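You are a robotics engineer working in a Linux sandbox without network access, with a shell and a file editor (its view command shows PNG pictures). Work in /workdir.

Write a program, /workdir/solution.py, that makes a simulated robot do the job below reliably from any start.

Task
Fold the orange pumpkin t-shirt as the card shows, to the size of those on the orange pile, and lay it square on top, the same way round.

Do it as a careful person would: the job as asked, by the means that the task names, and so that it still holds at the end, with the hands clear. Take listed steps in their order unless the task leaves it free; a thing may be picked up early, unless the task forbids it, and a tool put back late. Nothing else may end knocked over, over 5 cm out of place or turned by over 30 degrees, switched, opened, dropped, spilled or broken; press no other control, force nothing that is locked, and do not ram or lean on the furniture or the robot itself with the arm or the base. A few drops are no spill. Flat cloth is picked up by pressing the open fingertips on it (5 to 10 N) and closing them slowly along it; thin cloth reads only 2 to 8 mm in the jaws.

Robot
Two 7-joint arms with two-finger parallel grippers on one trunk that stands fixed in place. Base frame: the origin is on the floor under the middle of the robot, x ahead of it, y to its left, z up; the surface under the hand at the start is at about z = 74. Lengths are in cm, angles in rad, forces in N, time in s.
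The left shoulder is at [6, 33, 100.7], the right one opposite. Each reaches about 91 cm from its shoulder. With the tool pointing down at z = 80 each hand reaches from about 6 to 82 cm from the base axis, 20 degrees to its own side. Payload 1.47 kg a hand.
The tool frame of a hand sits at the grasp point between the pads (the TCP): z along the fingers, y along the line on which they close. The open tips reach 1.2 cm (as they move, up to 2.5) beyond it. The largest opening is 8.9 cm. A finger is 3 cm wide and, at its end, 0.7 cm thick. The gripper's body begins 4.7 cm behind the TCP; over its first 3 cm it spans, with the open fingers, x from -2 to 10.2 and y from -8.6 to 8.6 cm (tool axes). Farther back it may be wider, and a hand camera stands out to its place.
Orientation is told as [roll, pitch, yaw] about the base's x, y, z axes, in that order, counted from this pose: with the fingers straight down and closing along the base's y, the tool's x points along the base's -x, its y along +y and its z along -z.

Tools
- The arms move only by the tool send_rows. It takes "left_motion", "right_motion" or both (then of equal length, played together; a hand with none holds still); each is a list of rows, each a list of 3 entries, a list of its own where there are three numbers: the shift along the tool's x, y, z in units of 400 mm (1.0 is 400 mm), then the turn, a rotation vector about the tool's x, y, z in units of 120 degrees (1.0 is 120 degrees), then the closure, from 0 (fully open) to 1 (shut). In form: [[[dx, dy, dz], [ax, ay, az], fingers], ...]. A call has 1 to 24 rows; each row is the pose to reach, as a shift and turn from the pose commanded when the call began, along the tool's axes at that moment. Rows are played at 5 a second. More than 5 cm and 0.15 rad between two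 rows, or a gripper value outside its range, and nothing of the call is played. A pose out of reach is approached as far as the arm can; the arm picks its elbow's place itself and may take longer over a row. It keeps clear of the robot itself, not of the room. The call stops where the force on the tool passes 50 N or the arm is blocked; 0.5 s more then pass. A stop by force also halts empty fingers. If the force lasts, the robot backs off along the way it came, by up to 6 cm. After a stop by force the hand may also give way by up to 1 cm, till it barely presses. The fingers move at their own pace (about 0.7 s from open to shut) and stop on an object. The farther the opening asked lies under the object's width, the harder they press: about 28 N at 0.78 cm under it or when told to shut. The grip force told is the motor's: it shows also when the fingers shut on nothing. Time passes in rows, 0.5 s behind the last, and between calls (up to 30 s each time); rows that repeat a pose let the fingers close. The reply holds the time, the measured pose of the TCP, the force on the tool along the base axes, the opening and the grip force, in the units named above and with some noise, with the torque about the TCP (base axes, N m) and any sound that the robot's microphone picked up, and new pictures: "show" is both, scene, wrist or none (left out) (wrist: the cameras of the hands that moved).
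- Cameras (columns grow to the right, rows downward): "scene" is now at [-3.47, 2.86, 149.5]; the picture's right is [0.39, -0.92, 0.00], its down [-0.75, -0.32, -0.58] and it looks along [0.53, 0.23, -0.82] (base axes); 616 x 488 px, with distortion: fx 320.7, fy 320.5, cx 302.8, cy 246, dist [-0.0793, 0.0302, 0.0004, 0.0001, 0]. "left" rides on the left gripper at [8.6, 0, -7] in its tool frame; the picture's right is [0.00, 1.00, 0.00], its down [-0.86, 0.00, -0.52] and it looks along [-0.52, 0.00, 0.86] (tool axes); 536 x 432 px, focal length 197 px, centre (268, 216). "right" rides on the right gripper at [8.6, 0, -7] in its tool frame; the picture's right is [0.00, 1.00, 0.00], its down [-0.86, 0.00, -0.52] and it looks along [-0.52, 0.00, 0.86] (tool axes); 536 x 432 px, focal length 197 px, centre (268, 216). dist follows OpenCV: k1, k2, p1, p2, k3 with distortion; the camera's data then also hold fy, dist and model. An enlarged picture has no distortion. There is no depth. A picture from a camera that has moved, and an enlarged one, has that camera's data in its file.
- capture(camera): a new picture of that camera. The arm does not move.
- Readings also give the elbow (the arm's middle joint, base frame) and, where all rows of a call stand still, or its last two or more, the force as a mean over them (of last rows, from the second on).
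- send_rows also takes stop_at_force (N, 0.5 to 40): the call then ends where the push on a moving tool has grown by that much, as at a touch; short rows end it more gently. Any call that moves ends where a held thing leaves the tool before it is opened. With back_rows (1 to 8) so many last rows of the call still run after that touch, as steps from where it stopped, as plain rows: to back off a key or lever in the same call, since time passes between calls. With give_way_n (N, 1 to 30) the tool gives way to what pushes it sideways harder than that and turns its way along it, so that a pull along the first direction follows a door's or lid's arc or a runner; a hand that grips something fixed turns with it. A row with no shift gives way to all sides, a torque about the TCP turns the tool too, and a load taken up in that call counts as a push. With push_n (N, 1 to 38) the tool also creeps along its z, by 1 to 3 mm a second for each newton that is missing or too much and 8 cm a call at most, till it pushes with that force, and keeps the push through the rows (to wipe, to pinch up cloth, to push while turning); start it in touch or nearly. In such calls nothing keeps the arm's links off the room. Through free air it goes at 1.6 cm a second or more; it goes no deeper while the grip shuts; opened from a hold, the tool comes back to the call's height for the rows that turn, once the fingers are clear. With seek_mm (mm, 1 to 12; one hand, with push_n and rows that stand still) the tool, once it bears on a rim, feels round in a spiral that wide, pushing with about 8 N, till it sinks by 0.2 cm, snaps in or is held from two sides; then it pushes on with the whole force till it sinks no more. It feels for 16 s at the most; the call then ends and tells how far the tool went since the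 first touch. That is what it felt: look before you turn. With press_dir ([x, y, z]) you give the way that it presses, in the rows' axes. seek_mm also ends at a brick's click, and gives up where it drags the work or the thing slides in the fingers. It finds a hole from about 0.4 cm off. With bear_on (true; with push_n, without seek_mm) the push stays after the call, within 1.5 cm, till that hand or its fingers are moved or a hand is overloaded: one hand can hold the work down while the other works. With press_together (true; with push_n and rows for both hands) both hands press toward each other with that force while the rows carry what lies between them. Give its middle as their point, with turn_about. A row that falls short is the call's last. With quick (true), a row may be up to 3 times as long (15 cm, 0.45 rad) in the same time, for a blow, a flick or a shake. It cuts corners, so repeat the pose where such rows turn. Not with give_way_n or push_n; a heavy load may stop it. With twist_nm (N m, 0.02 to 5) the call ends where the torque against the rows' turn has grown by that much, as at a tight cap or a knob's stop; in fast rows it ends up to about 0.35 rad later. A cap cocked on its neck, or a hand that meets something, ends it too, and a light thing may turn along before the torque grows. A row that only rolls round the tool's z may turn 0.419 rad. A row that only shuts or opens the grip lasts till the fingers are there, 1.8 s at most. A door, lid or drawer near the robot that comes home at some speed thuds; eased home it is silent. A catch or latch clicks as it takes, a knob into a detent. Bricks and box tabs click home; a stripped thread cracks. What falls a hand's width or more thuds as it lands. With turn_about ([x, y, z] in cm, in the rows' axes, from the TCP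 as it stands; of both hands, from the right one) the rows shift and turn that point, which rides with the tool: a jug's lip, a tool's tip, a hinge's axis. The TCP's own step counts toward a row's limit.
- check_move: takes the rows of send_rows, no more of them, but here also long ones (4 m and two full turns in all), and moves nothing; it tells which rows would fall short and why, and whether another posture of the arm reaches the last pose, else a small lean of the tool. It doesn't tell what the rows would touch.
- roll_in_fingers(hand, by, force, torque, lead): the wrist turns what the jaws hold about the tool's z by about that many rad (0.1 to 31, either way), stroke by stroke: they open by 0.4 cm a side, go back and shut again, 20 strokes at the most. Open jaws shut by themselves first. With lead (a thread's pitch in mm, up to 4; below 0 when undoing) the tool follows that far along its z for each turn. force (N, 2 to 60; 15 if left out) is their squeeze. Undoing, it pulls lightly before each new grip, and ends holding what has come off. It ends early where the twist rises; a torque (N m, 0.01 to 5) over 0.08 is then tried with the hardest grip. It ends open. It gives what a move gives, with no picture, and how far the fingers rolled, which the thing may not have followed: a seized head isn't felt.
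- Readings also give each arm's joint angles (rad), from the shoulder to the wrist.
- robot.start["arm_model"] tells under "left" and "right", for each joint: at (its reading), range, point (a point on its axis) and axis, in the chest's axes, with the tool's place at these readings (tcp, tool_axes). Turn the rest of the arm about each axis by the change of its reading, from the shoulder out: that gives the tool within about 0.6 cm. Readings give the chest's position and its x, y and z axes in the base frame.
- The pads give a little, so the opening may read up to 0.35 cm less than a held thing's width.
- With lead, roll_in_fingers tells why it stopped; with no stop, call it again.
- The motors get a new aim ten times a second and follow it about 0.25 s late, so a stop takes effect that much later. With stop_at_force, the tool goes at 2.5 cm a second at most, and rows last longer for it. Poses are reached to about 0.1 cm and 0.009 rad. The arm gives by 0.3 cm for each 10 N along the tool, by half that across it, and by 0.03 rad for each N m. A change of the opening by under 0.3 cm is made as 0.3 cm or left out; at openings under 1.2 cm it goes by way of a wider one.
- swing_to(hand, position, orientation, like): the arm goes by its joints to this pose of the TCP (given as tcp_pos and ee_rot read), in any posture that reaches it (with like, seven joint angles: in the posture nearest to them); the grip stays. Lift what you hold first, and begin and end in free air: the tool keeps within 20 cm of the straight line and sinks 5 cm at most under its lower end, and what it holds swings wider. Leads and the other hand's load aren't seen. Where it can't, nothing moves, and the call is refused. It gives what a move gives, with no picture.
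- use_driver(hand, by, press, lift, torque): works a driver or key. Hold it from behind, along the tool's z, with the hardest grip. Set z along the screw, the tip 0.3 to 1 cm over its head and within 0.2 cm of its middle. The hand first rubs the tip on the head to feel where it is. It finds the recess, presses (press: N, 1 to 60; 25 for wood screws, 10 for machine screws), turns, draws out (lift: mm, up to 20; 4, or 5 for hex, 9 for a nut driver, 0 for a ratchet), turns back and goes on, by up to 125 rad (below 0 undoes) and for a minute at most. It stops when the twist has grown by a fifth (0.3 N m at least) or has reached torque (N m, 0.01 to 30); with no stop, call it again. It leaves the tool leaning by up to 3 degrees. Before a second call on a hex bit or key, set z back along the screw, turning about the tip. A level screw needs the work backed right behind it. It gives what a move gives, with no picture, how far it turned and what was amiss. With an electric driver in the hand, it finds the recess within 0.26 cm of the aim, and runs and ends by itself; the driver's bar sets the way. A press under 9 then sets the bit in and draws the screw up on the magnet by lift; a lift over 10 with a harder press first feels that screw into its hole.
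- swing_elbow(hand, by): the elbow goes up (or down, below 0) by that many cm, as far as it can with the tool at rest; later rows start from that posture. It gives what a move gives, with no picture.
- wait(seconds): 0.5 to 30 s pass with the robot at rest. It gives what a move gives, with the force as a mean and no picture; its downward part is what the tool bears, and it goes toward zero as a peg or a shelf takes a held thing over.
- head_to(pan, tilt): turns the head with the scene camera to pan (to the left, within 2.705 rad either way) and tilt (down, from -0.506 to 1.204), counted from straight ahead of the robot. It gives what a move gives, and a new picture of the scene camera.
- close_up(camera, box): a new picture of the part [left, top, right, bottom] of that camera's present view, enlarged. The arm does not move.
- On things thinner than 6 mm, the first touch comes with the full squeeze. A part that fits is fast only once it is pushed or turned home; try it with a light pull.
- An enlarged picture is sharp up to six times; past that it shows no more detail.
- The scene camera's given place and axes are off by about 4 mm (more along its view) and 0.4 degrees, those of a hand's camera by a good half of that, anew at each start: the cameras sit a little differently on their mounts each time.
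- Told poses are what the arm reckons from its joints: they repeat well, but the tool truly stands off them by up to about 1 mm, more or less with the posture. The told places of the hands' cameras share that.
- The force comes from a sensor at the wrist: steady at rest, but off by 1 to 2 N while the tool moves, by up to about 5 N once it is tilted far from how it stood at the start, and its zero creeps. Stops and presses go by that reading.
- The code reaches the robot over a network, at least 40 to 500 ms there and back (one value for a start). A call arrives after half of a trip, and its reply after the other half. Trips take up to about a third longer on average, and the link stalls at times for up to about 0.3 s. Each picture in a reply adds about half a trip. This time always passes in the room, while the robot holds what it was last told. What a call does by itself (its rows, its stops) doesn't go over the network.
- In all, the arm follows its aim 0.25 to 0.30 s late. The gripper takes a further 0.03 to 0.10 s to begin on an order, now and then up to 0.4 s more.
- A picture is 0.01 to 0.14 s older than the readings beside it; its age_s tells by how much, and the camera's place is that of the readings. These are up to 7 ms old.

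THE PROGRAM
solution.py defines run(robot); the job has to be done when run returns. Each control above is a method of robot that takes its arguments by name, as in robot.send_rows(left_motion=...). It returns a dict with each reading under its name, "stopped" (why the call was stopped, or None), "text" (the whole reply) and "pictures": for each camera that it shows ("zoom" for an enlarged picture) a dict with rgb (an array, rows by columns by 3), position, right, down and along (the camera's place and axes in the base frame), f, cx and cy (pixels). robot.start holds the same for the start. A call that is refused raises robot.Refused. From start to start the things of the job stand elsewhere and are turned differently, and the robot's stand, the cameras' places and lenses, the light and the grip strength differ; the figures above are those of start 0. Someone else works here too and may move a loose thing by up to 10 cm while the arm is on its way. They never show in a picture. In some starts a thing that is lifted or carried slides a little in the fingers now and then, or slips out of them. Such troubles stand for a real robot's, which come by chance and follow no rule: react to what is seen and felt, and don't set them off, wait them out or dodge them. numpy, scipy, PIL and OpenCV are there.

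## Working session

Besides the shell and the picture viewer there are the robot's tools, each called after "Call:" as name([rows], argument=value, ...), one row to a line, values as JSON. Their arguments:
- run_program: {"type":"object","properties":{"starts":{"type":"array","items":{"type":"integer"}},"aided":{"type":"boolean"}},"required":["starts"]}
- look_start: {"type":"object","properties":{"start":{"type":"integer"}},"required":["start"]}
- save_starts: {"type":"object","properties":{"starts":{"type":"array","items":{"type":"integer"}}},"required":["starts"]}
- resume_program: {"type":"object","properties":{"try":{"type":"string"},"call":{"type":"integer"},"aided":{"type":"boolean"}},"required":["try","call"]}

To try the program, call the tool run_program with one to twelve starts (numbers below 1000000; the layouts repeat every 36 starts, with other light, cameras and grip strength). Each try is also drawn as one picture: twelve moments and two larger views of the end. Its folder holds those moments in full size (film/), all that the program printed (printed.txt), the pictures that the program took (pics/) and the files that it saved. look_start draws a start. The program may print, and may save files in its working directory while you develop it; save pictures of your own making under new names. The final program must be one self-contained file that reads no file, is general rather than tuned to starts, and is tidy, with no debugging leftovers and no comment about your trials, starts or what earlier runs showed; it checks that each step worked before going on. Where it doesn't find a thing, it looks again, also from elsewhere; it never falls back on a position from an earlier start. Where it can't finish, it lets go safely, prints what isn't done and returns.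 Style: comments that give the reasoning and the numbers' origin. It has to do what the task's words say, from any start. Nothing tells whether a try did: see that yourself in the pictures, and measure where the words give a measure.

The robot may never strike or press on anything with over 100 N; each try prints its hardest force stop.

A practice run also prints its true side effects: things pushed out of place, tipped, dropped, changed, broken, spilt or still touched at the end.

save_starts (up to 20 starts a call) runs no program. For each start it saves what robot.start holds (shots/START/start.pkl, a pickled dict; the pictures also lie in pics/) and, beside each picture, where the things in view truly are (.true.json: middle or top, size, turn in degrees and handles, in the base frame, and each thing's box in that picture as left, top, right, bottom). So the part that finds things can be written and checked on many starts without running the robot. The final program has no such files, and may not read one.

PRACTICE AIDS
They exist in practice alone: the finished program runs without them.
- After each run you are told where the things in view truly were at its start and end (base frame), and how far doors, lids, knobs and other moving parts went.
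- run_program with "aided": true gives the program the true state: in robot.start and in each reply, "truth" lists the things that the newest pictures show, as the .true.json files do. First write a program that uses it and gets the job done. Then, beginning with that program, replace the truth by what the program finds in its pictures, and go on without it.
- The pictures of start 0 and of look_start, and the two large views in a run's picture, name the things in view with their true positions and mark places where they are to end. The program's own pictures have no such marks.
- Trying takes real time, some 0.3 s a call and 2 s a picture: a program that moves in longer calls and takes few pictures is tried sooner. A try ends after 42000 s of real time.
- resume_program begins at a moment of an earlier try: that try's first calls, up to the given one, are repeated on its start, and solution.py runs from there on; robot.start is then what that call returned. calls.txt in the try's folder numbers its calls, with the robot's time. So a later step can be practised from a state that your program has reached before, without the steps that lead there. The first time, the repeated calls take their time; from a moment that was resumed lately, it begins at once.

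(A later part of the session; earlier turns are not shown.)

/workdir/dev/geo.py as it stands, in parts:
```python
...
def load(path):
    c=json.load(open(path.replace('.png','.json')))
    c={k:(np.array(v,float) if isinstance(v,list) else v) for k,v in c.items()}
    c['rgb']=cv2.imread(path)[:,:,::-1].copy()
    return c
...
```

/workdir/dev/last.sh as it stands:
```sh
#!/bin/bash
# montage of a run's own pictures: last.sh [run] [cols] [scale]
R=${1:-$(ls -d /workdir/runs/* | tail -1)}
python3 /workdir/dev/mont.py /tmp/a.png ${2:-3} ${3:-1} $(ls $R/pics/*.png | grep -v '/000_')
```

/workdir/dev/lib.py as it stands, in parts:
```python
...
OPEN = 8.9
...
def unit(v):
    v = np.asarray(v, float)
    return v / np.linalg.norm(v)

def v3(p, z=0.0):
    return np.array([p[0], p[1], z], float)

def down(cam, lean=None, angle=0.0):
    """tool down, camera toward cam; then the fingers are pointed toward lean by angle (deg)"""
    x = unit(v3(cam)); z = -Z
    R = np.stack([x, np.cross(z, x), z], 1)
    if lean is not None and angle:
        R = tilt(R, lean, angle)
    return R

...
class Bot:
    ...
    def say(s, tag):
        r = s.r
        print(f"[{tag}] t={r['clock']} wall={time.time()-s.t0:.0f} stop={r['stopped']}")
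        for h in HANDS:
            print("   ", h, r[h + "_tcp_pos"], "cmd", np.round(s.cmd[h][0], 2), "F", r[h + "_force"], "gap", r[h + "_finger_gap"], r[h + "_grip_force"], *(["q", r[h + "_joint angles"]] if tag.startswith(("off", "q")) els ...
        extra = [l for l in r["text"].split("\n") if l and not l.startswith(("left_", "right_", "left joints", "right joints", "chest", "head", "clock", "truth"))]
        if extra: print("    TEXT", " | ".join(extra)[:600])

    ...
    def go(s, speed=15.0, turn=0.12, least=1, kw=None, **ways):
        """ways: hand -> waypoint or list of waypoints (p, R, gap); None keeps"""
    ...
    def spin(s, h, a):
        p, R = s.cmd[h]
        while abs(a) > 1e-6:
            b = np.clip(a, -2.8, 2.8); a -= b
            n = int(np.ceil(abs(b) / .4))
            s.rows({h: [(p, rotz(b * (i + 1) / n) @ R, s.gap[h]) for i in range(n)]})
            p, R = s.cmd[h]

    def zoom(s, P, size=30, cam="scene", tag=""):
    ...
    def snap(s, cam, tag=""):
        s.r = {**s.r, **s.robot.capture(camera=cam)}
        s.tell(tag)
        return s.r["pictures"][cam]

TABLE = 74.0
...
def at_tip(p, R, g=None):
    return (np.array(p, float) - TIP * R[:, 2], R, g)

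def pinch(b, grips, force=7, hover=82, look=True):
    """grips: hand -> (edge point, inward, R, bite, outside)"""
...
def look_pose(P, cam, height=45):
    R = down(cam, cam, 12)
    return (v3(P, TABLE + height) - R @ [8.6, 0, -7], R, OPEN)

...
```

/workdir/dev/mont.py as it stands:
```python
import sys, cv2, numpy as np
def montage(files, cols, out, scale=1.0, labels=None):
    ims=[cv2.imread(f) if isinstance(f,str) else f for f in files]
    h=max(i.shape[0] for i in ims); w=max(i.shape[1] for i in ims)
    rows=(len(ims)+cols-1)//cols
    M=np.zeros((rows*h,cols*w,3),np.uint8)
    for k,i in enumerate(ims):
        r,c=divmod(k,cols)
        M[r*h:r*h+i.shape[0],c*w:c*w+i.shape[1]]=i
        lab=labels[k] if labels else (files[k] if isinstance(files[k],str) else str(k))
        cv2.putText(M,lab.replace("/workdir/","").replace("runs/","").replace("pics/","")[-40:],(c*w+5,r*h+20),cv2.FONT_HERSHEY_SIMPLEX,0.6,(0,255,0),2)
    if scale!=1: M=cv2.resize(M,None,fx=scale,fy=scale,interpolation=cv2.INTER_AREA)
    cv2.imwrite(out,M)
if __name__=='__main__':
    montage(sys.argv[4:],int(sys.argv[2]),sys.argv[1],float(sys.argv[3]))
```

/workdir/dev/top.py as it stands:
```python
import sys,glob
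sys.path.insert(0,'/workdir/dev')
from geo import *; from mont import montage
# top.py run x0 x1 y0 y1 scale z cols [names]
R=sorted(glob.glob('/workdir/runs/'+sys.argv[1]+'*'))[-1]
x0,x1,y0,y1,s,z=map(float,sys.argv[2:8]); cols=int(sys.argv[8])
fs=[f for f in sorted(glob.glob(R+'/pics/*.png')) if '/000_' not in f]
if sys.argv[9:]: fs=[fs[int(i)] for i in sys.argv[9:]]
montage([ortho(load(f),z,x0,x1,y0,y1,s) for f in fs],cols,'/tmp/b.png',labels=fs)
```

View /tmp/a.png

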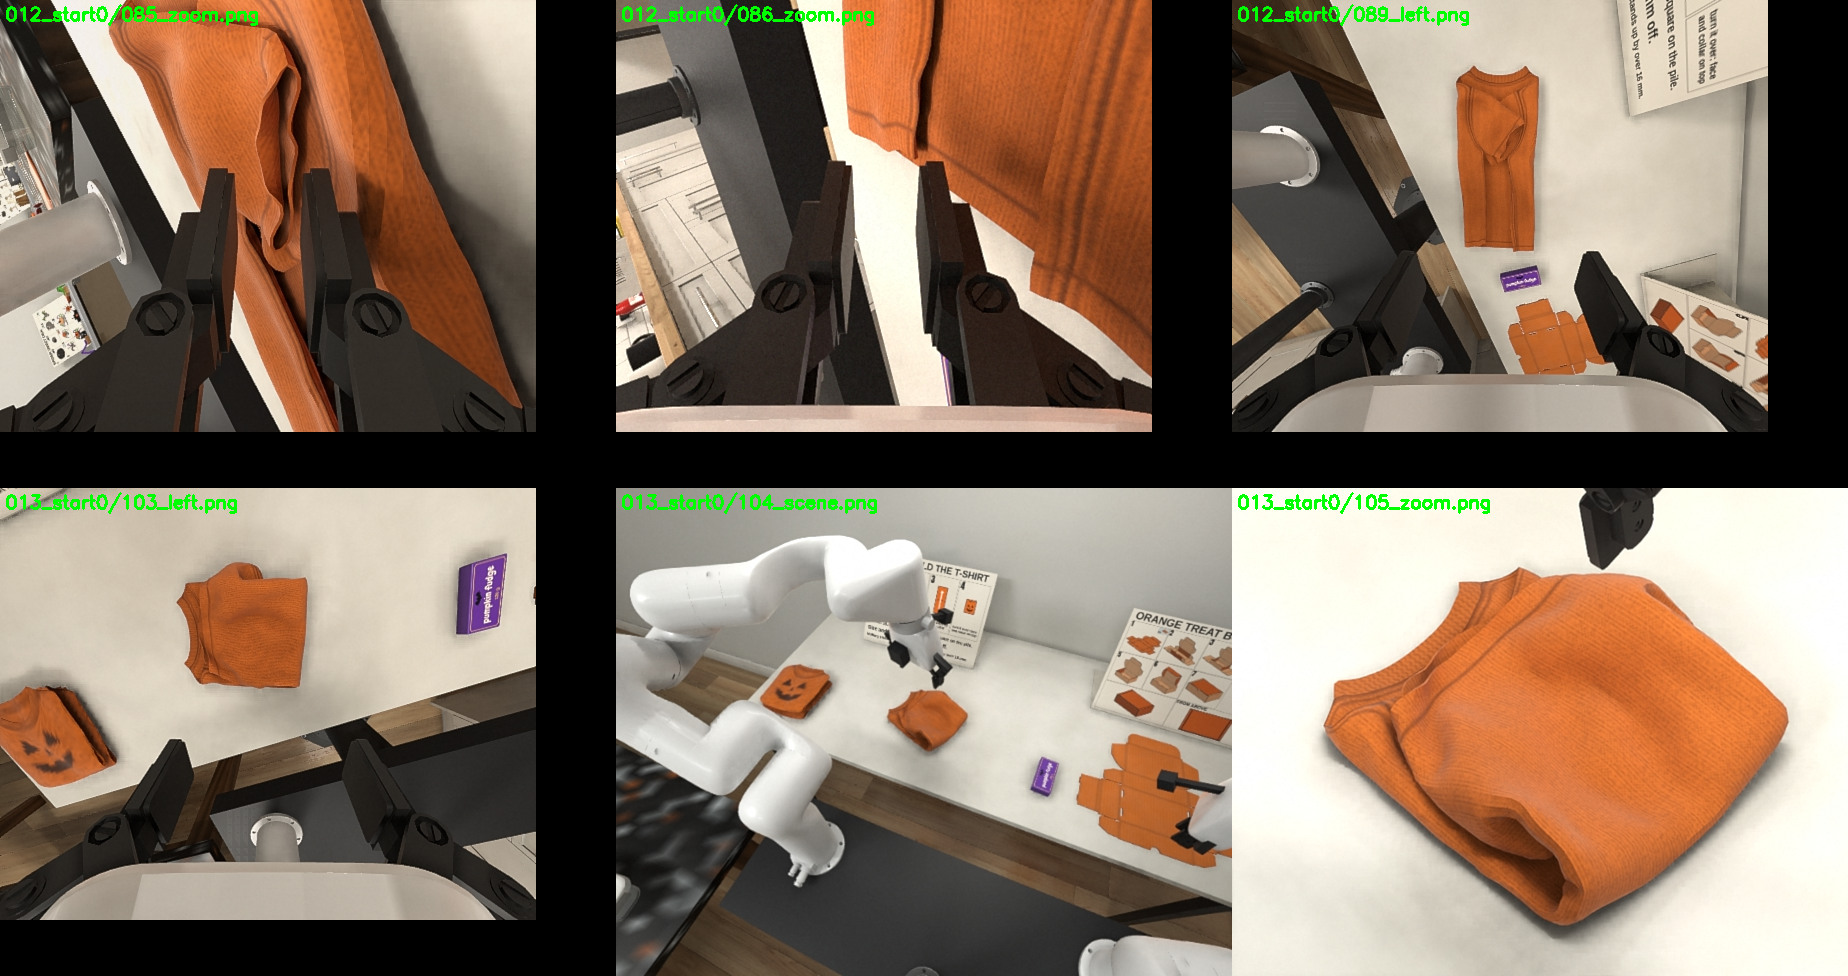

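```bash
cd /workdir && python3 -c "
import json
for t in json.load(open('shots/0/pics/000_scene.true.json')):
    if 'folded' in t['name']: print(t)
"; ls runs/013_start0/pics; python3 dev/top.py 013 25 75 0 85 10 76 1 3; cat runs/013_start0/printed.txt | tail -20
```

```text
095_zoom.json
095_zoom.png
098_zoom.json
098_zoom.png
101_zoom.json
101_zoom.png
103_left.json
103_left.png
104_scene.json
104_scene.png
105_zoom.json
105_zoom.png
[pressed] t=116.8 wall=14 stop=None
    left [42.61, -1.6, 76.7] cmd [42.61 -1.6  76.7 ] F [-0.9, 1.7, 7.4] gap 3.28 1.0
    right [30.0, -34.99, 95.07] cmd [ 30. -35.  95.] F [0.1, 0.1, 0.2] gap 2.0 0.0
[closed] t=119.0 wall=32 stop=None
    left [43.06, -0.39, 76.72] cmd [43.06 -0.39 76.72] F [0.0, -1.2, 6.2] gap 0.35 27.7
    right [30.01, -34.99, 95.07] cmd [ 30. -35.  95.] F [0.5, 0.0, -0.1] gap 2.0 0.1
    truth  [48.2, 16.2, 74.8] 76.9 [[46.0, -4.1, 75.8], [40.4, -0.2, 75.9], [55.9, 24.0, 75.4], [49.3, 23.8, 75.9]] [54.2, 32.6, 74.2] 0.51
[folded] t=124.3 wall=81 stop=None
    left [53.46, 30.75, 77.66] cmd [53.45 30.59 77.98] F [0.1, 0.1, 0.0] gap 0.33 27.8
    right [30.01, -34.99, 95.07] cmd [ 30. -35.  95.] F [0.3, -0.2, 0.0] gap 2.0 0.1
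    truth  [50.5, 22.8, 75.5] 80.5 [[59.8, 23.0, 74.2], [48.7, 23.8, 76.1], [56.0, 24.2, 75.1], [49.3, 24.3, 75.5]] [54.3, 32.7, 74.2] 0.28
    truth  [50.4, 22.6, 75.5] 80.5 [[59.8, 23.0, 74.2], [48.7, 23.6, 76.2], [56.0, 24.1, 75.2], [49.2, 24.2, 75.6]] [54.3, 32.7, 74.2] 0.28Traceback (most recent call last):
  File "<string>", line 4, in <module>
    if 'folded' in t['name']: print(t)
                   ~^^^^^^^^
TypeError: string indices must be integers, not 'str'
```

View /tmp/b.png

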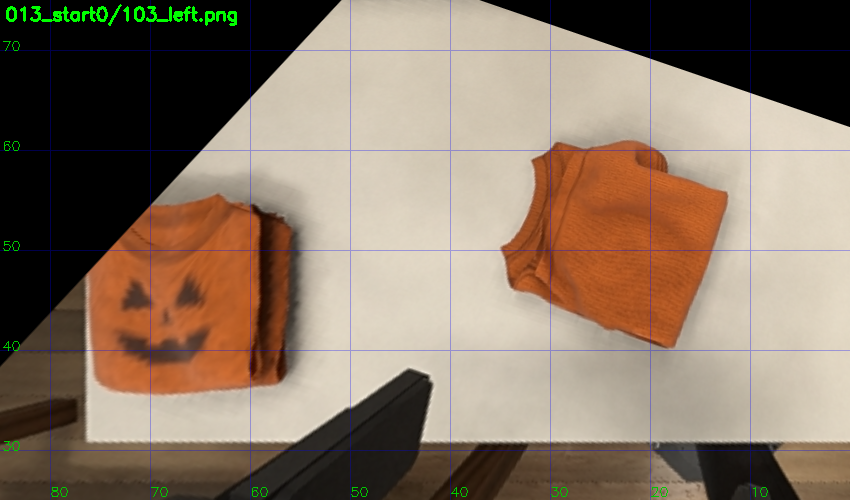

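```bash
cd /workdir && python3 -c "
import json
d=json.load(open('shots/0/pics/000_scene.true.json'))
for k,v in d.items():
    if isinstance(v,list):
        for t in v:
            if 'folded' in str(t): print(t)
    else: print(k,v)
"
cat > dev/e4.py <<'EOF'

def run(robot):
    b = Bot(robot)
    U = unit(v3([5.4, 15.3])); N = np.cross(Z, U)
    e = v3([48.05, 15.0])
    pinch(b, dict(left=(e, U, down(-N), 3.5, 1.0)))
    p0 = v3(b.cmd["left"][0], TABLE + .3)
    R = down(-N)
    b.go(left=[at_tip(p0 + 1 * U + 6 * Z, R, 0), at_tip(p0 + 6 * U + 14 * Z, R, 0), at_tip(p0 + 13 * U + 20 * Z, R, 0), at_tip(p0 + 15 * U + 27 * Z, R, 0)], speed=12)
    b.say("lifted")
    b.zoom(b.cmd["left"][0] - 12 * Z, 28)
    P = v3([45.6, 66.3]); a = np.radians(2); A = np.array([np.cos(a), np.sin(a), 0]); B = np.cross(Z, A)
    top = 78.1
    b.go(left=at_tip(P + 10 * A + Z * (top + 22), down(B), 0), speed=14)
    b.say("over")
    b.snap("scene")
    b.zoom(b.cmd["left"][0] - 12 * Z, 28)
    W = []
    for t in np.linspace(0, 1, 7):
        an = t * np.pi / 2
        W.append(at_tip(P + (9.5 - 17.5 * np.sin(an)) * A + Z * (top + 1 + 16 * np.cos(an) ** 1.2 if t < 1 else top + 1), down(B, A, 55 * t), 0))
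    b.go(left=W[:4], speed=8)
    b.zoom(v3(P, 84), 28)
    b.go(left=W[4:], speed=8)
    b.say("laid")
    b.zoom(v3(P, 80), 28); b.snap("left")
    R = b.cmd["left"][1]; up = unit(Z - R[:, 2] * R[2, 2])
    b.go(left=(b.cmd["left"][0] + 1.0 * up, None, 3.5), least=3)
    b.go(left=[(b.cmd["left"][0] - 5 * A, None, None), (b.cmd["left"][0] - 7 * A + 8 * Z, None, None)], speed=8)
    b.go(left=look_pose(P, B, 32), speed=22)
    b.snap("left"); b.zoom(v3(P, 80), 28)
EOF
cat dev/lib.py dev/e4.py > solution.py
```

```text
time_s 0.0
{'name': 'folded pumpkin t-shirt', 'centre': [45.6, 66.3, 77.0], 'size': [18.0, 19.9, 2.0], 'yaw': -87.0, 'tilt': 0, 'foot_top_z': [76.0, 78.1], 'box': [144, 181, 214, 225]}
{'name': 'folded pumpkin t-shirt', 'centre': [45.2, 65.6, 75.0], 'size': [18.0, 19.9, 2.0], 'yaw': -90.0, 'tilt': 0, 'foot_top_z': [73.7, 76.2], 'box': [147, 193, 217, 226]}
```

Call:
resume_program(try="013_start0", call=78, aided=true)

```text
start 0: the program ran to its end; ended at 160 s after 20 calls; force stops 0; side effects: none; picture: runs/014_start0/film.png
truly, at the start (base frame, cm): orange pumpkin t-shirt middle [53.3, 29.8, 74.2], its own corners (two of the hem, then the upper outer ends) [[32.2, 44.1, 74.2], [33.4, 14.0, 74.2], [64.2, 7.2, 74.3], [62.5, 53.2, 74.3]], the middle of its top edge [71.3, 30.5, 74.2], 100% lying open; fudge bar middle [44.5, -12.5, 75.1], turned -4.0 degrees; folded pumpkin t-shirt middle [45.6, 66.3, 77.0], turned -87.0 degrees; folded pumpkin t-shirt middle [45.2, 65.6, 75.0], turned -90.0 degrees; orange treat box left inner wall middle [45.0, -24.2, 74.1], turned to 0.0 degrees (shut 90.0, open 0.0)
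truly, at the end (base frame, cm): orange pumpkin t-shirt middle [43.5, 66.0, 79.6], its own corners (two of the hem, then the upper outer ends) [[48.5, 71.2, 78.2], [48.2, 58.6, 79.0], [48.5, 70.3, 78.9], [43.9, 62.4, 79.7]], the middle of its top edge [53.3, 66.6, 78.4], 28% lying open; folded pumpkin t-shirt middle [45.6, 66.3, 77.0], turned -87.0 degrees; folded pumpkin t-shirt middle [45.2, 65.6, 75.0], turned -90.0 degrees; orange treat box left front ear middle [37.4, -30.2, 74.1], turned to -0.0 degrees (shut 90.0, open 0.0); orange treat box front wall middle [37.3, -41.0, 74.1], turned to 0.0 degrees (shut 90.0, open 0.0); orange treat box left outer wall middle [45.0, -29.7, 74.1], turned to -0.0 degrees (shut 90.0, open 0.0); orange treat box middle [45.0, -41.0, 74.1], turned -90.0 degrees; orange treat box left wall top middle [45.0, -26.9, 74.1], turned to 0.0 degrees (shut 90.0, open 0.0); orange treat box right front ear middle [37.4, -51.8, 74.1], turned to -0.0 degrees (shut 90.0, open 0.0); orange treat box left inner wall middle [45.0, -24.2, 74.1], turned to 0.0 degrees (shut 90.0, open 0.0); orange treat box right outer wall middle [45.0, -52.3, 74.1], turned to -0.0 degrees (shut 90.0, open 0.0); orange treat box left back ear middle [52.6, -30.2, 74.1], turned to 0.0 degrees (shut 90.0, open 0.0); orange treat box back wall middle [52.7, -41.0, 74.1], turned to -0.0 degrees (shut 90.0, open 0.0); orange treat box right wall top middle [45.0, -55.1, 74.1], turned to 0.0 degrees (shut 90.0, open 0.0); fudge bar middle [44.5, -12.5, 75.1], turned -4.0 degrees; orange treat box right inner wall middle [45.0, -57.8, 74.1], turned to 0.0 degrees (shut 90.0, open 0.0)
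truly, parts that move: orange treat box left inner wall turns from 90 (shut) to 0 (open) degrees: 0 at the start, 0 to 0 on the way, 0 at the end; orange treat box left front ear turns from 90 (shut) to 0 (open) degrees: -0 at the start, -0 to -0 on the way, -0 at the end; orange treat box left wall top turns from 90 (shut) to 0 (open) degrees: 0 at the start, 0 to 0 on the way, 0 at the end; orange treat box left outer wall turns from 90 (shut) to 0 (open) degrees: -0 at the start, -0 to -0 on the way, -0 at the end; orange treat box front wall turns from 90 (shut) to 0 (open) degrees: 0 at the start, 0 to 0 on the way, 0 at the end; orange treat box left back ear turns from 90 (shut) to 0 (open) degrees: 0 at the start, 0 to 0 on the way, 0 at the end; orange treat box back wall turns from 90 (shut) to 0 (open) degrees: -0 at the start, -0 to -0 on the way, -0 at the end; orange treat box left lid wing turns from 90 (shut) to 0 (open) degrees: 0 at the start, 0 to 0 on the way, 0 at the end
[pressed] t=134.4 wall=22 stop=None
    left [48.49, 16.09, 76.96] cmd [48.49 16.09 76.96] F [-1.4, 1.1, 6.6] gap 4.6 1.2
    right [30.02, -34.95, 95.06] cmd [ 30.04 -34.94  95.06] F [0.0, 0.1, 0.0] gap 2.0 0.0
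[closed] t=136.6 wall=51 stop=None
    left [49.14, 17.87, 77.11] cmd [49.14 17.87 77.11] F [-0.1, -1.3, 6.5] gap 0.77 11.3
    right [30.03, -34.95, 95.06] cmd [ 30.04 -34.94  95.06] F [0.0, 0.1, 0.1] gap 2.0 0.0
    truth  [50.6, 22.9, 75.4] 79.9 [[60.0, 23.1, 74.2], [48.9, 23.7, 76.2], [56.1, 24.3, 75.1], [49.4, 24.3, 75.6]] [54.4, 32.8, 74.2] 0.26
[lifted] t=140.5 wall=92 stop=None
    left [54.16, 32.36, 103.46] cmd [ 54.13  32.01 103.82] F [0.1, 0.4, -0.2] gap 0.73 9.9
    right [30.04, -34.95, 95.06] cmd [ 30.04 -34.94  95.06] F [0.2, -0.1, 0.1] gap 2.0 0.1
    truth  [53.7, 32.5, 93.8] 103.0 [[61.2, 32.2, 85.9], [52.0, 35.5, 89.6], [58.2, 31.7, 90.2], [51.6, 34.5, 92.9]] [53.3, 34.2, 83.2] 0.11
[over] t=144.9 wall=134 stop=None
    left [55.47, 66.89, 102.14] cmd [ 55.59  66.65 102.62] F [0.3, 0.4, -0.3] gap 0.64 8.2
    right [30.04, -34.95, 95.06] cmd [ 30.04 -34.94  95.06] F [0.0, 0.0, 0.2] gap 2.0 0.0
    truth  [55.4, 66.2, 92.2] 101.3 [[51.0, 71.1, 83.9], [53.5, 63.7, 87.6], [55.0, 70.4, 88.5], [54.7, 63.5, 91.4]] [53.7, 64.7, 81.9] 0.11
    truth  [55.5, 66.5, 92.2] 101.4 [[51.2, 72.0, 84.0], [53.8, 64.0, 87.5], [55.0, 70.6, 88.5], [54.9, 63.7, 91.3]] [54.1, 65.3, 81.8] 0.11
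    truth  [46.2, 66.0, 82.9] 91.0 [[48.6, 71.2, 78.2], [48.7, 58.7, 78.9], [49.3, 70.1, 79.0], [45.0, 62.6, 80.9]] [53.8, 65.8, 78.2] 0.21
[laid] t=152.6 wall=222 stop=None
    left [35.38, 66.1, 80.45] cmd [35.54 65.95 80.55] F [-1.0, 0.1, 9.1] gap 0.48 27.9
    right [30.02, -34.96, 95.05] cmd [ 30.04 -34.94  95.06] F [0.2, 0.1, 0.1] gap 2.0 0.1
    truth  [43.5, 66.0, 79.5] 82.4 [[48.6, 71.2, 78.2], [48.1, 58.6, 79.0], [48.5, 70.3, 79.0], [43.8, 62.4, 79.7]] [53.2, 66.6, 78.3] 0.27
    truth  [43.5, 66.0, 79.6] 82.4 [[48.5, 71.2, 78.2], [48.2, 58.6, 79.0], [48.5, 70.3, 78.9], [43.9, 62.4, 79.7]] [53.3, 66.6, 78.4] 0.28
```

```bash
cd /workdir && dev/last.sh "" 3 1
```

```text
(no output)
```

View /tmp/a.png

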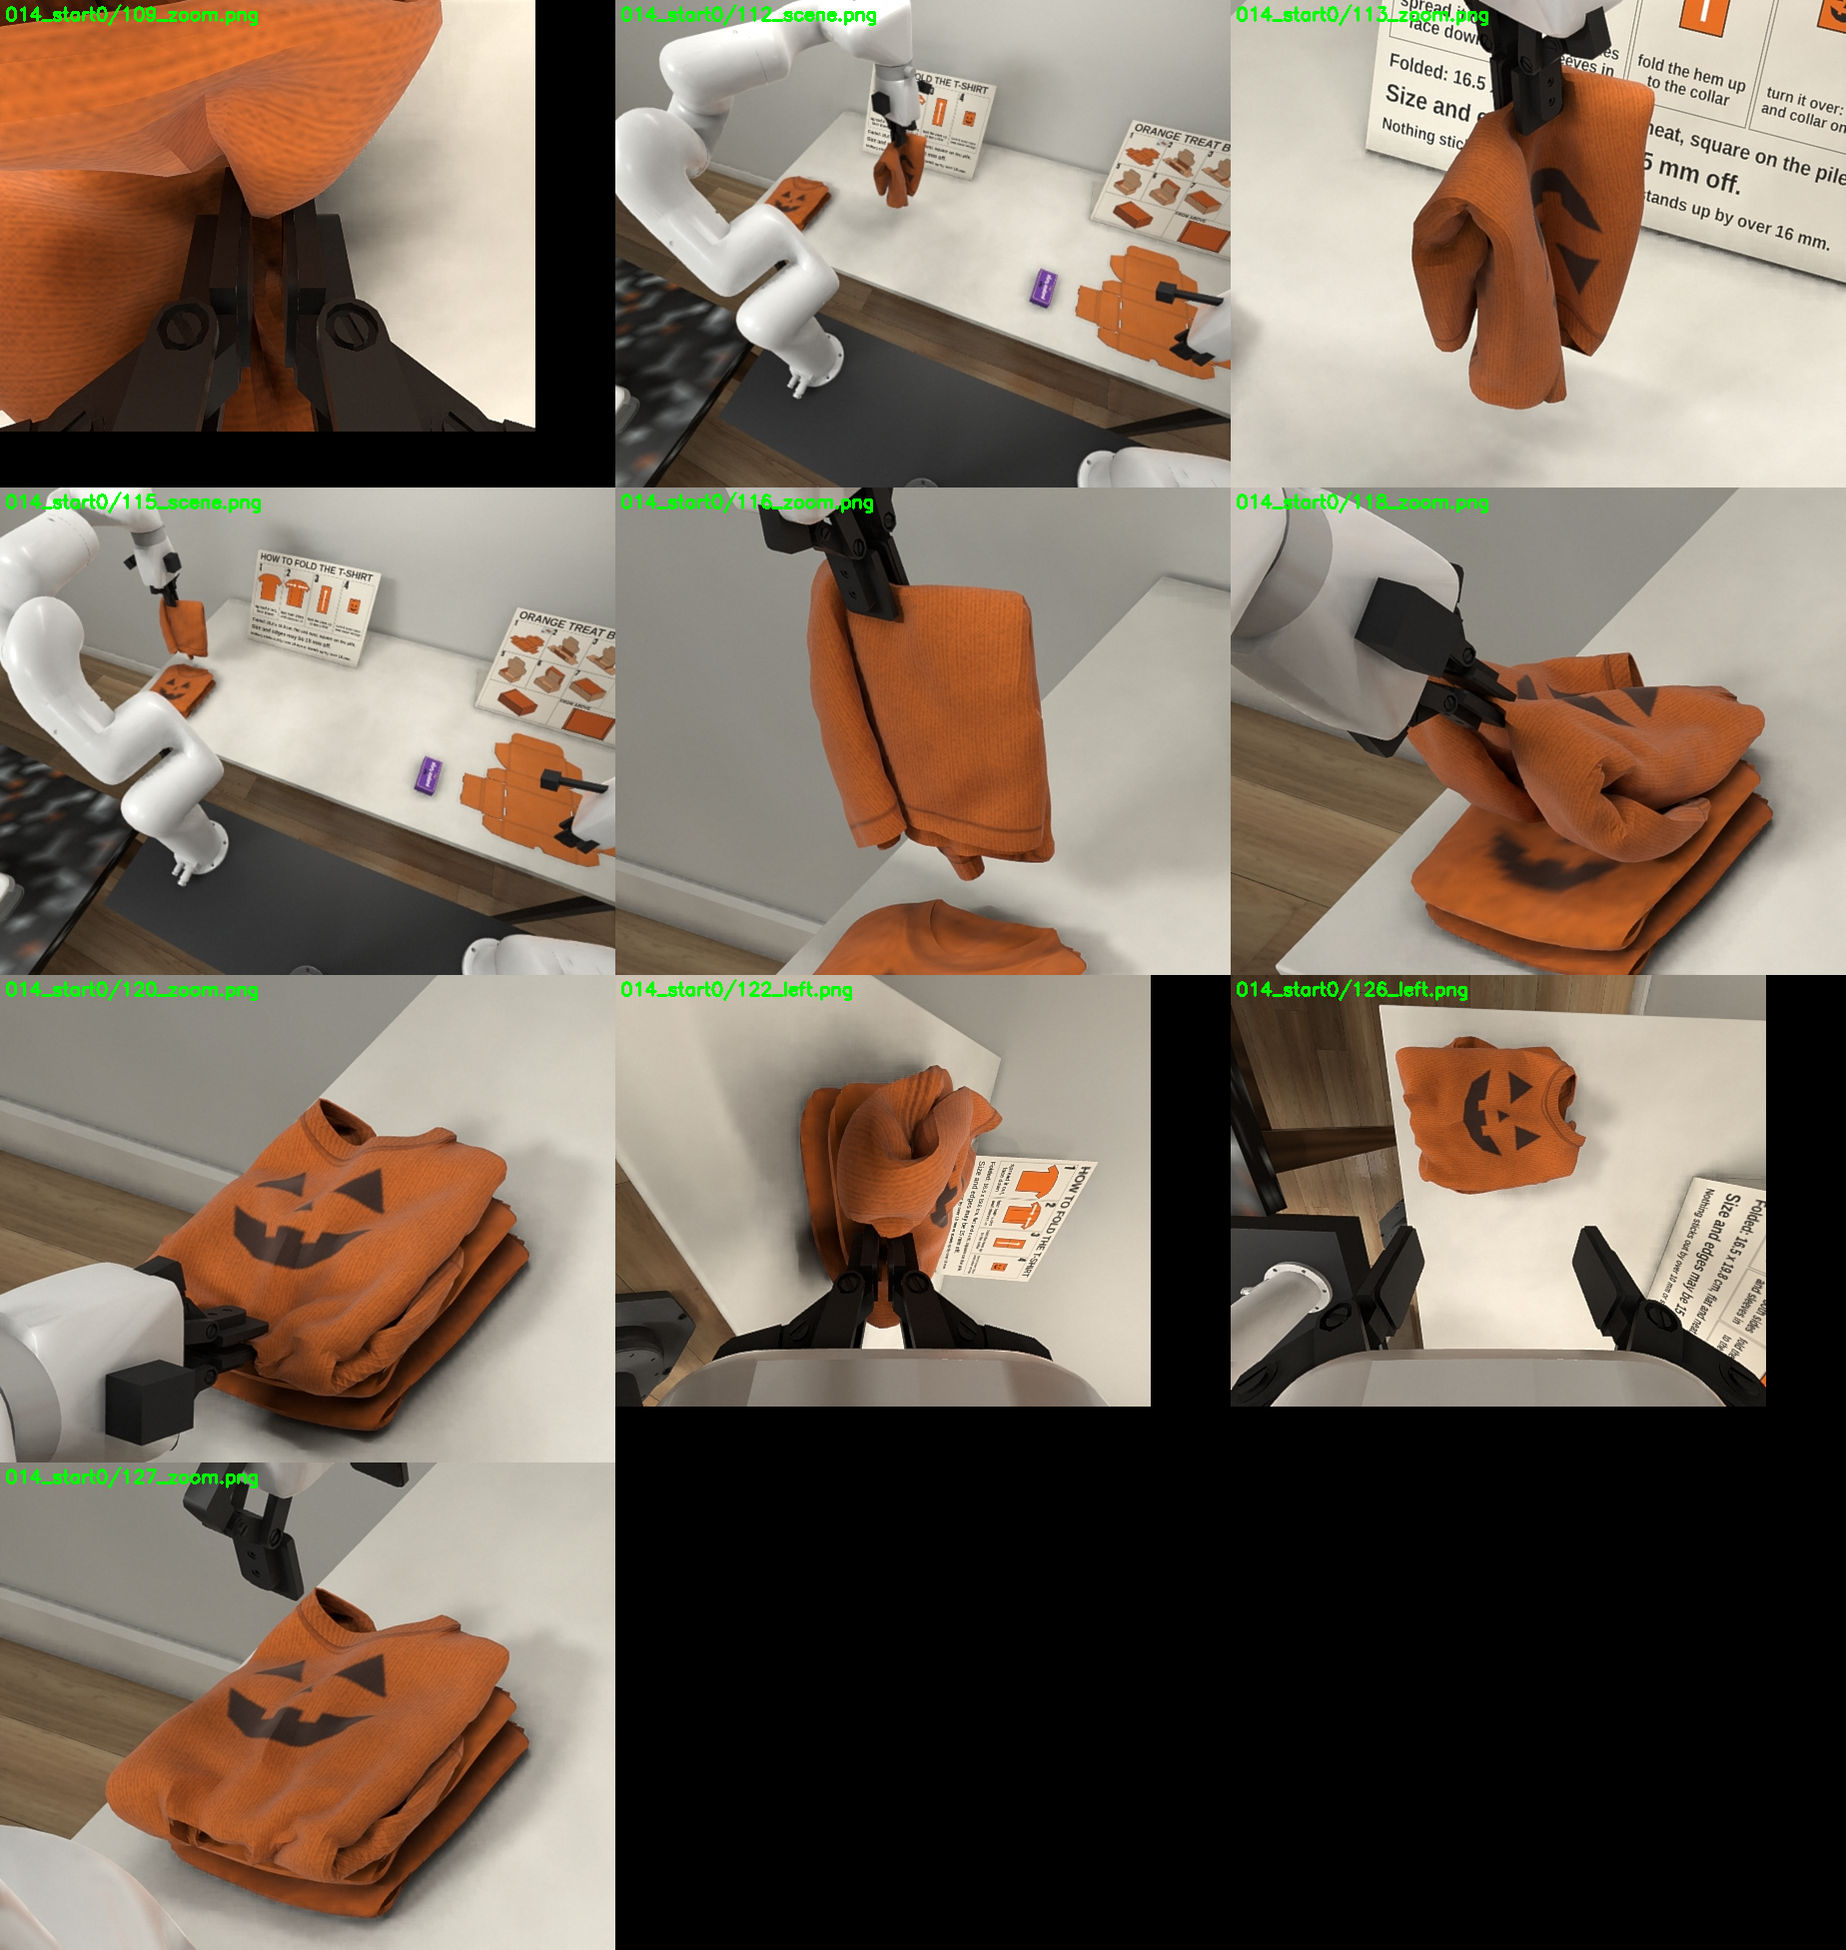

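```bash
cd /workdir && cat > dev/e4.py <<'EOF'

def chk(b, **ways):
    args = {}
    for h, path in ways.items():
        p0, Rc = b.cmd[h]
        args[h + "_motion"] = [[(Rc.T @ (p - p0) / 40).tolist(), (Rot.from_matrix(Rc.T @ R).as_rotvec() / np.radians(120)).tolist(), float(np.clip(1 - g / OPEN, 0, 1))] for p, R, g in path]
    try:
        return b.robot.check_move(**args)["text"].replace("\n", " | ")[:330]
    except b.robot.Refused as e:
        return "REFUSED " + str(e)

def run(robot):
    b = Bot(robot)
    b.say("q")
    O = v3([42.5, -2]); U = unit(v3([54.1, 32.6]) - O); N = np.cross(Z, U)
    b.go(left=(O + 15 * N + 10 * U + 92 * Z, down(U), 3), right=(O - 12 * N - 10 * U + 92 * Z, down(U), 3), speed=24)
    b.spin("left", np.pi / 2); b.spin("right", -np.pi / 2)
    b.say("q")
    for w in (5, 6):
        for tl, tr in ((0, 0), (5, 5), (8, 8), (11, 11), (15, 15), (20, 20), (15, 0), (25, 0), (35, 0), (0, 25), (0, 35)):
            for u, z in ((0, 74.5), (-15, 84), (18, 76)):
                c = O + u * U + z * Z
                print(w, tl, tr, u, chk(b, left=[at_tip(c + (w + 6) * N, down(N, -N, tl), 3), at_tip(c + w * N, down(N, -N, tl), 3)], right=[at_tip(c - (w + 6) * N, down(-N, N, tr), 3), at_tip(c - w * N, down(-N, N, tr), 3)]))
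EOF
cat dev/lib.py dev/e4.py > solution.py
```

```text
(no output)
```

Call:
resume_program(try="012_start0", call=67)

```text
start 0: the program ran to its end; ended at 124 s after 69 calls; force stops 0; side effects: none; picture: runs/015_start0/film.png
truly, at the start (base frame, cm): orange pumpkin t-shirt middle [53.3, 29.8, 74.2], its own corners (two of the hem, then the upper outer ends) [[32.2, 44.1, 74.2], [33.4, 14.0, 74.2], [64.2, 7.2, 74.3], [62.5, 53.2, 74.3]], the middle of its top edge [71.3, 30.5, 74.2], 100% lying open; fudge bar middle [44.5, -12.5, 75.1], turned -4.0 degrees; folded pumpkin t-shirt middle [45.6, 66.3, 77.0], turned -87.0 degrees; folded pumpkin t-shirt middle [45.2, 65.6, 75.0], turned -90.0 degrees; orange treat box left inner wall middle [45.0, -24.2, 74.1], turned to 0.0 degrees (shut 90.0, open 0.0)
truly, at the end (base frame, cm): orange pumpkin t-shirt middle [48.2, 16.3, 74.7], its own corners (two of the hem, then the upper outer ends) [[46.2, -4.3, 75.2], [39.7, 0.0, 75.4], [55.9, 24.0, 75.4], [49.3, 23.8, 75.9]], the middle of its top edge [54.2, 32.6, 74.2], 52% lying open; fudge bar middle [44.5, -12.5, 75.1], turned -4.0 degrees; orange treat box left inner wall middle [45.0, -24.2, 74.1], turned to 0.0 degrees (shut 90.0, open 0.0); orange treat box left wall top middle [45.0, -26.9, 74.1], turned to 0.0 degrees (shut 90.0, open 0.0); orange treat box left back ear middle [52.6, -30.2, 74.1], turned to 0.0 degrees (shut 90.0, open 0.0); orange treat box left outer wall middle [45.0, -29.7, 74.1], turned to -0.0 degrees (shut 90.0, open 0.0); orange treat box left lid wing middle [60.4, -31.5, 74.1], turned to 0.0 degrees (shut 90.0, open 0.0); orange treat box left front ear middle [37.4, -30.2, 74.1],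 turned to -0.0 degrees (shut 90.0, open 0.0); orange treat box back wall middle [52.7, -41.0, 74.1], turned to -0.0 degrees (shut 90.0, open 0.0); orange treat box middle [45.0, -41.0, 74.1], turned -90.0 degrees; orange treat box lid middle [60.2, -41.0, 74.1], turned to -0.0 degrees (shut 90.0, open 0.0); orange treat box front wall middle [37.3, -41.0, 74.1], turned to 0.0 degrees (shut 90.0, open 0.0); orange treat box tuck flap middle [67.4, -41.0, 74.1], turned to -0.0 degrees (shut 90.0, open 0.0); orange treat box right lid wing middle [60.4, -50.5, 74.1], turned to 0.0 degrees (shut 90.0, open 0.0); orange treat box right back ear middle [52.6, -51.8, 74.1], turned to 0.0 degrees (shut 90.0, open 0.0); orange treat box right outer wall middle [45.0, -52.3, 74.1], turned to -0.0 degrees (shut 90.0, open 0.0)
truly, parts that move: orange treat box left inner wall turns from 90 (shut) to 0 (open) degrees: 0 at the start, 0 to 0 on the way, 0 at the end; orange treat box left front ear turns from 90 (shut) to 0 (open) degrees: -0 at the start, -0 to -0 on the way, -0 at the end; orange treat box left wall top turns from 90 (shut) to 0 (open) degrees: 0 at the start, 0 to 0 on the way, 0 at the end; orange treat box left outer wall turns from 90 (shut) to 0 (open) degrees: -0 at the start, -0 to -0 on the way, -0 at the end; orange treat box front wall turns from 90 (shut) to 0 (open) degrees: 0 at the start, 0 to 0 on the way, 0 at the end; orange treat box left back ear turns from 90 (shut) to 0 (open) degrees: 0 at the start, 0 to 0 on the way, 0 at the end; orange treat box back wall turns from 90 (shut) to 0 (open) degrees: -0 at the start, -0 to -0 on the way, -0 at the end; orange treat box left lid wing turns from 90 (shut) to 0 (open) degrees: 0 at the start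, 0 to 0 on the way, 0 at the end
ast pose)
6 15 0 -15 left hand would fall short: row 1, 2 (row 1: joint 3, 7 at its end (1 is at the shoulder); short by 24.9 cm and 0.244 rad; another posture of the arm reaches the last pose)
6 15 0 18 every row is in reach
6 25 0 0 left hand would fall short: row 1, 2 (row 1: joint 3, 7 at its end (1 is at the shoulder); short by 17.1 cm and 0.419 rad; another posture of the arm reaches the last pose)
6 25 0 -15 left hand would fall short: row 1, 2 (row 1: joint 3, 7 at its end (1 is at the shoulder); short by 24.9 cm and 0.419 rad; another posture of the arm reaches the last pose)
6 25 0 18 left hand would fall short: row 1 (row 1: the arm would meet the robot's body; short by 1.7 cm and 0.052 rad; another posture of the arm reaches the last pose)
6 35 0 0 left hand would fall short: row 1, 2 (row 1: joint 3, 7 at its end (1 is at the shoulder); short by 17.2 cm and 0.559 rad; another posture of the arm reaches the last pose)
6 35 0 -15 left hand would fall short: row 1, 2 (row 1: joint 3, 7 at its end (1 is at the shoulder); short by 24.9 cm and 0.576 rad; another posture of the arm reaches the last pose)
6 35 0 18 left hand would fall short: row 1 (row 1: the arm would meet the robot's body; short by 4.0 cm and 0.157 rad; another posture of the arm reaches the last pose)
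6 0 25 0 left hand would fall short: row 1, 2 (row 1: joint 3, 7 at its end (1 is at the shoulder); short by 17.2 cm and 0.0 rad; another posture of the arm reaches the last pose)
6 0 25 -15 left hand would fall short: row 1, 2 (row 1: joint 3, 7 at its end (1 is at the shoulder); short by 25.4 cm and 0.0 rad; another posture of the arm reaches the last pose)
6 0 25 18 right hand would fall short: row 1, 2 (row 1: the arm is stretched; short by 4.5 cm and 0.07 rad; no clear posture reaches the last pose from here; it does with the tool turned by [0.227, -0.07, -0.105] rad about the base axes)
6 0 35 0 left hand would fall short: row 1, 2 (row 1: joint 3, 7 at its end (1 is at the shoulder); short by 17.1 cm and 0.017 rad; another posture of the arm reaches the last pose)
6 0 35 -15 left hand would fall short: row 1, 2 (row 1: joint 3, 7 at its end (1 is at the shoulder); short by 25.4 cm and 0.0 rad; another posture of the arm reaches the last pose)
6 0 35 18 right hand would fall short: row 1, 2 (row 1: the arm is stretched; short by 7.2 cm and 0.14 rad; no clear posture reaches the last pose from here; it does with the tool turned by [0.401, -0.14, -0.297] rad about the base axes)
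```

```bash
cd /workdir && head -32 runs/015_start0/printed.txt | cut -c1-330; python3 -c "
import pickle
d=pickle.load(open('shots/0/start.pkl','rb'))
import pprint; pprint.pprint(d['arm_model'],width=200)
"
```

```text
[q] t=109.6 wall=0 stop=None
    left [47.79, 13.34, 110.28] cmd [ 47.79  13.34 110.28] F [-0.4, 0.6, -0.4] gap 8.89 0.0 q [-0.915, 0.38, 1.747, 1.649, -0.562, 1.67, 2.084]
    right [34.93, -21.92, 95.02] cmd [ 34.93 -21.92  95.02] F [0.0, 0.5, 0.4] gap 2.0 0.1 q [0.457, -0.55, -0.082, 2.594, -0.047, 1.091, -0.836]
[q] t=114.7 wall=4 stop=None
    left [31.53, 12.28, 92.09] cmd [31.46 12.25 92.  ] F [-0.1, 0.1, -0.2] gap 2.99 0.0 q [-2.375, 0.433, 3.056, 2.597, -0.033, 0.976, 3.061]
    right [50.72, -15.2, 91.91] cmd [ 50.7 -15.3  92. ] F [0.1, -0.2, -0.2] gap 2.79 0.1 q [0.513, 0.093, -0.136, 2.073, 0.014, 0.981, 0.689]
5 0 0 0 left hand would fall short: row 1, 2 (row 1: joint 3, 7 at its end (1 is at the shoulder); short by 17.4 cm and 0.0 rad; another posture of the arm reaches the last pose)
5 0 0 -15 left hand would fall short: row 1, 2 (row 1: joint 3, 7 at its end (1 is at the shoulder); short by 25.5 cm and 0.0 rad; another posture of the arm reaches the last pose)
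5 0 0 18 left hand would fall short: row 2 (row 2: the arm would meet the other arm; short by 2.3 cm and 0.0 rad; another posture of the arm reaches the last pose)
5 5 5 0 left hand would fall short: row 1, 2 (row 1: joint 3, 7 at its end (1 is at the shoulder); short by 17.3 cm and 0.087 rad; another posture of the arm reaches the last pose)
5 5 5 -15 left hand would fall short: row 1, 2 (row 1: joint 3, 7 at its end (1 is at the shoulder); short by 25.0 cm and 0.087 rad; another posture of the arm reaches the last pose)
5 5 5 18 every row is in reach
5 8 8 0 left hand would fall short: row 1, 2 (row 1: joint 3, 7 at its end (1 is at the shoulder); short by 17.3 cm and 0.14 rad; another posture of the arm reaches the last pose)
5 8 8 -15 left hand would fall short: row 1, 2 (row 1: joint 3, 7 at its end (1 is at the shoulder); short by 25.0 cm and 0.14 rad; another posture of the arm reaches the last pose)
5 8 8 18 every row is in reach
5 11 11 0 left hand would fall short: row 1, 2 (row 1: joint 3, 7 at its end (1 is at the shoulder); short by 17.3 cm and 0.175 rad; another posture of the arm reaches the last pose)
5 11 11 -15 left hand would fall short: row 1, 2 (row 1: joint 3, 7 at its end (1 is at the shoulder); short by 25.0 cm and 0.192 rad; another posture of the arm reaches the last pose)
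5 11 11 18 every row is in reach
5 15 15 0 left hand would fall short: row 1, 2 (row 1: joint 3, 7 at its end (1 is at the shoulder); short by 17.3 cm and 0.244 rad; another posture of the arm reaches the last pose)
5 15 15 -15 left hand would fall short: row 1, 2 (row 1: joint 3, 7 at its end (1 is at the shoulder); short by 25.0 cm and 0.244 rad; another posture of the arm reaches the last pose)
5 15 15 18 right hand would fall short: row 1 (row 1: the arm is stretched; short by 0.7 cm and 0.0 rad; another posture of the arm reaches the last pose)
5 20 20 0 left hand would fall short: row 1, 2 (row 1: joint 3, 7 at its end (1 is at the shoulder); short by 17.2 cm and 0.332 rad; another posture of the arm reaches the last pose)
5 20 20 -15 left hand would fall short: row 1, 2 (row 1: joint 3, 7 at its end (1 is at the shoulder); short by 25.0 cm and 0.349 rad; another posture of the arm reaches the last pose)
5 20 20 18 right hand would fall short: row 1 (row 1: the arm is stretched; short by 2.3 cm and 0.035 rad; another posture of the arm reaches the last pose)
5 15 0 0 left hand would fall short: row 1, 2 (row 1: joint 3, 7 at its end (1 is at the shoulder); short by 17.3 cm and 0.244 rad; another posture of the arm reaches the last pose)
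5 15 0 -15 left hand would fall short: row 1, 2 (row 1: joint 3, 7 at its end (1 is at the shoulder); short by 25.0 cm and 0.244 rad; another posture of the arm reaches the last pose)
5 15 0 18 every row is in reach
5 25 0 0 left hand would fall short: row 1, 2 (row 1: joint 3, 7 at its end (1 is at the shoulder); short by 17.2 cm and 0.419 rad; another posture of the arm reaches the last pose)
5 25 0 -15 left hand would fall short: row 1, 2 (row 1: joint 3, 7 at its end (1 is at the shoulder); short by 25.0 cm and 0.419 rad; another posture of the arm reaches the last pose)
5 25 0 18 left hand would fall short: row 1 (row 1: the arm would meet the robot's body; short by 1.7 cm and 0.052 rad; another posture of the arm reaches the last pose)
5 35 0 0 left hand would fall short: row 1, 2 (row 1: joint 3, 7 at its end (1 is at the shoulder); short by 17.3 cm and 0.559 rad; another posture of the arm reaches the last pose)
5 35 0 -15 left hand would fall short: row 1, 2 (row 1: joint 3, 7 at its end (1 is at the shoulder); short by 25.0 cm and 0.576 rad; another posture of the arm reaches the last pose)
{'left': {'at': [-1.15803, -0.62134, 0.68853, 2.23175, 0.38362, 1.42541, 2.51484],
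          'axis': [[0.0, 0.0, -1.0], [-0.916, 0.4011, 0.0], [0.2335, 0.5332, -0.8131], [-0.5, 0.783, 0.3699], [-0.8016, -0.5801, 0.1444], [-0.5863, 0.8101, -0.0006], [-0.0007, 0.0002, 1.0]],
          'point': [[6.0, 33.0, 0.0], [6.0, 33.0, 0.0], [-0.84, 17.38, 23.83], [3.54, 19.06, 26.18], [33.53, 37.19, 28.35], [33.53, 37.19, 28.35], [39.7, 41.64, 18.65]],
          'range': [[-3.05433, 3.05433], [-2.02458, 2.05949], [-3.05433, 3.05433], [-0.05236, 3.15905], [-3.05433, 3.05433], [-1.65806, 3.10669], [-3.05433, 3.05433]],
          'slides': [False, False, False, False, False, False, False],
          'tcp': [39.71, 41.64, 3.67],
          'tool_axes': [[-1.0, 0.0002, -0.0007], [0.0002, 1.0, -0.0002], [0.0007, -0.0002, -1.0]]},
 'right': {'at': [0.76952, 0.05166, 0.0733, 1.69227, -0.00384, 1.39714, -2.29755],
           'axis': [[0.0, 0.0, 1.0], [-0.6958, 0.7182, 0.0], [0.0371, 0.036, 0.9987], [-0.7464, 0.6654, 0.0038], [0.655, 0.7357, -0.1722], [-0.7469, 0.665, 0.0], [0.0003, 0.0004, -1.0]],
           'point': [[6.0, -33.0, 0.0], [6.0, -33.0, 0.0], [7.09, -31.95, 29.26], [10.58, -28.03, 28.99], [33.92, -1.86, 30.73], [33.92, -1.86, 30.73], [38.98, 3.82, 21.03]],
           'range': [[-3.05433, 3.05433], [-2.02458, 2.05949], [-3.05433, 3.05433], [-0.05236, 3.15905], [-3.05433, 3.05433], [-1.65806, 3.10669], [-3.05433, 3.05433]],
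           'slides': [False, False, False, False, False, False, False],
           'tcp': [38.98, 3.83, 6.05],
           'tool_axes': [[-1.0, 0.0007, -0.0003], [0.0007, 1.0, 0.0004], [0.0003, 0.0004, -1.0]]}}
```

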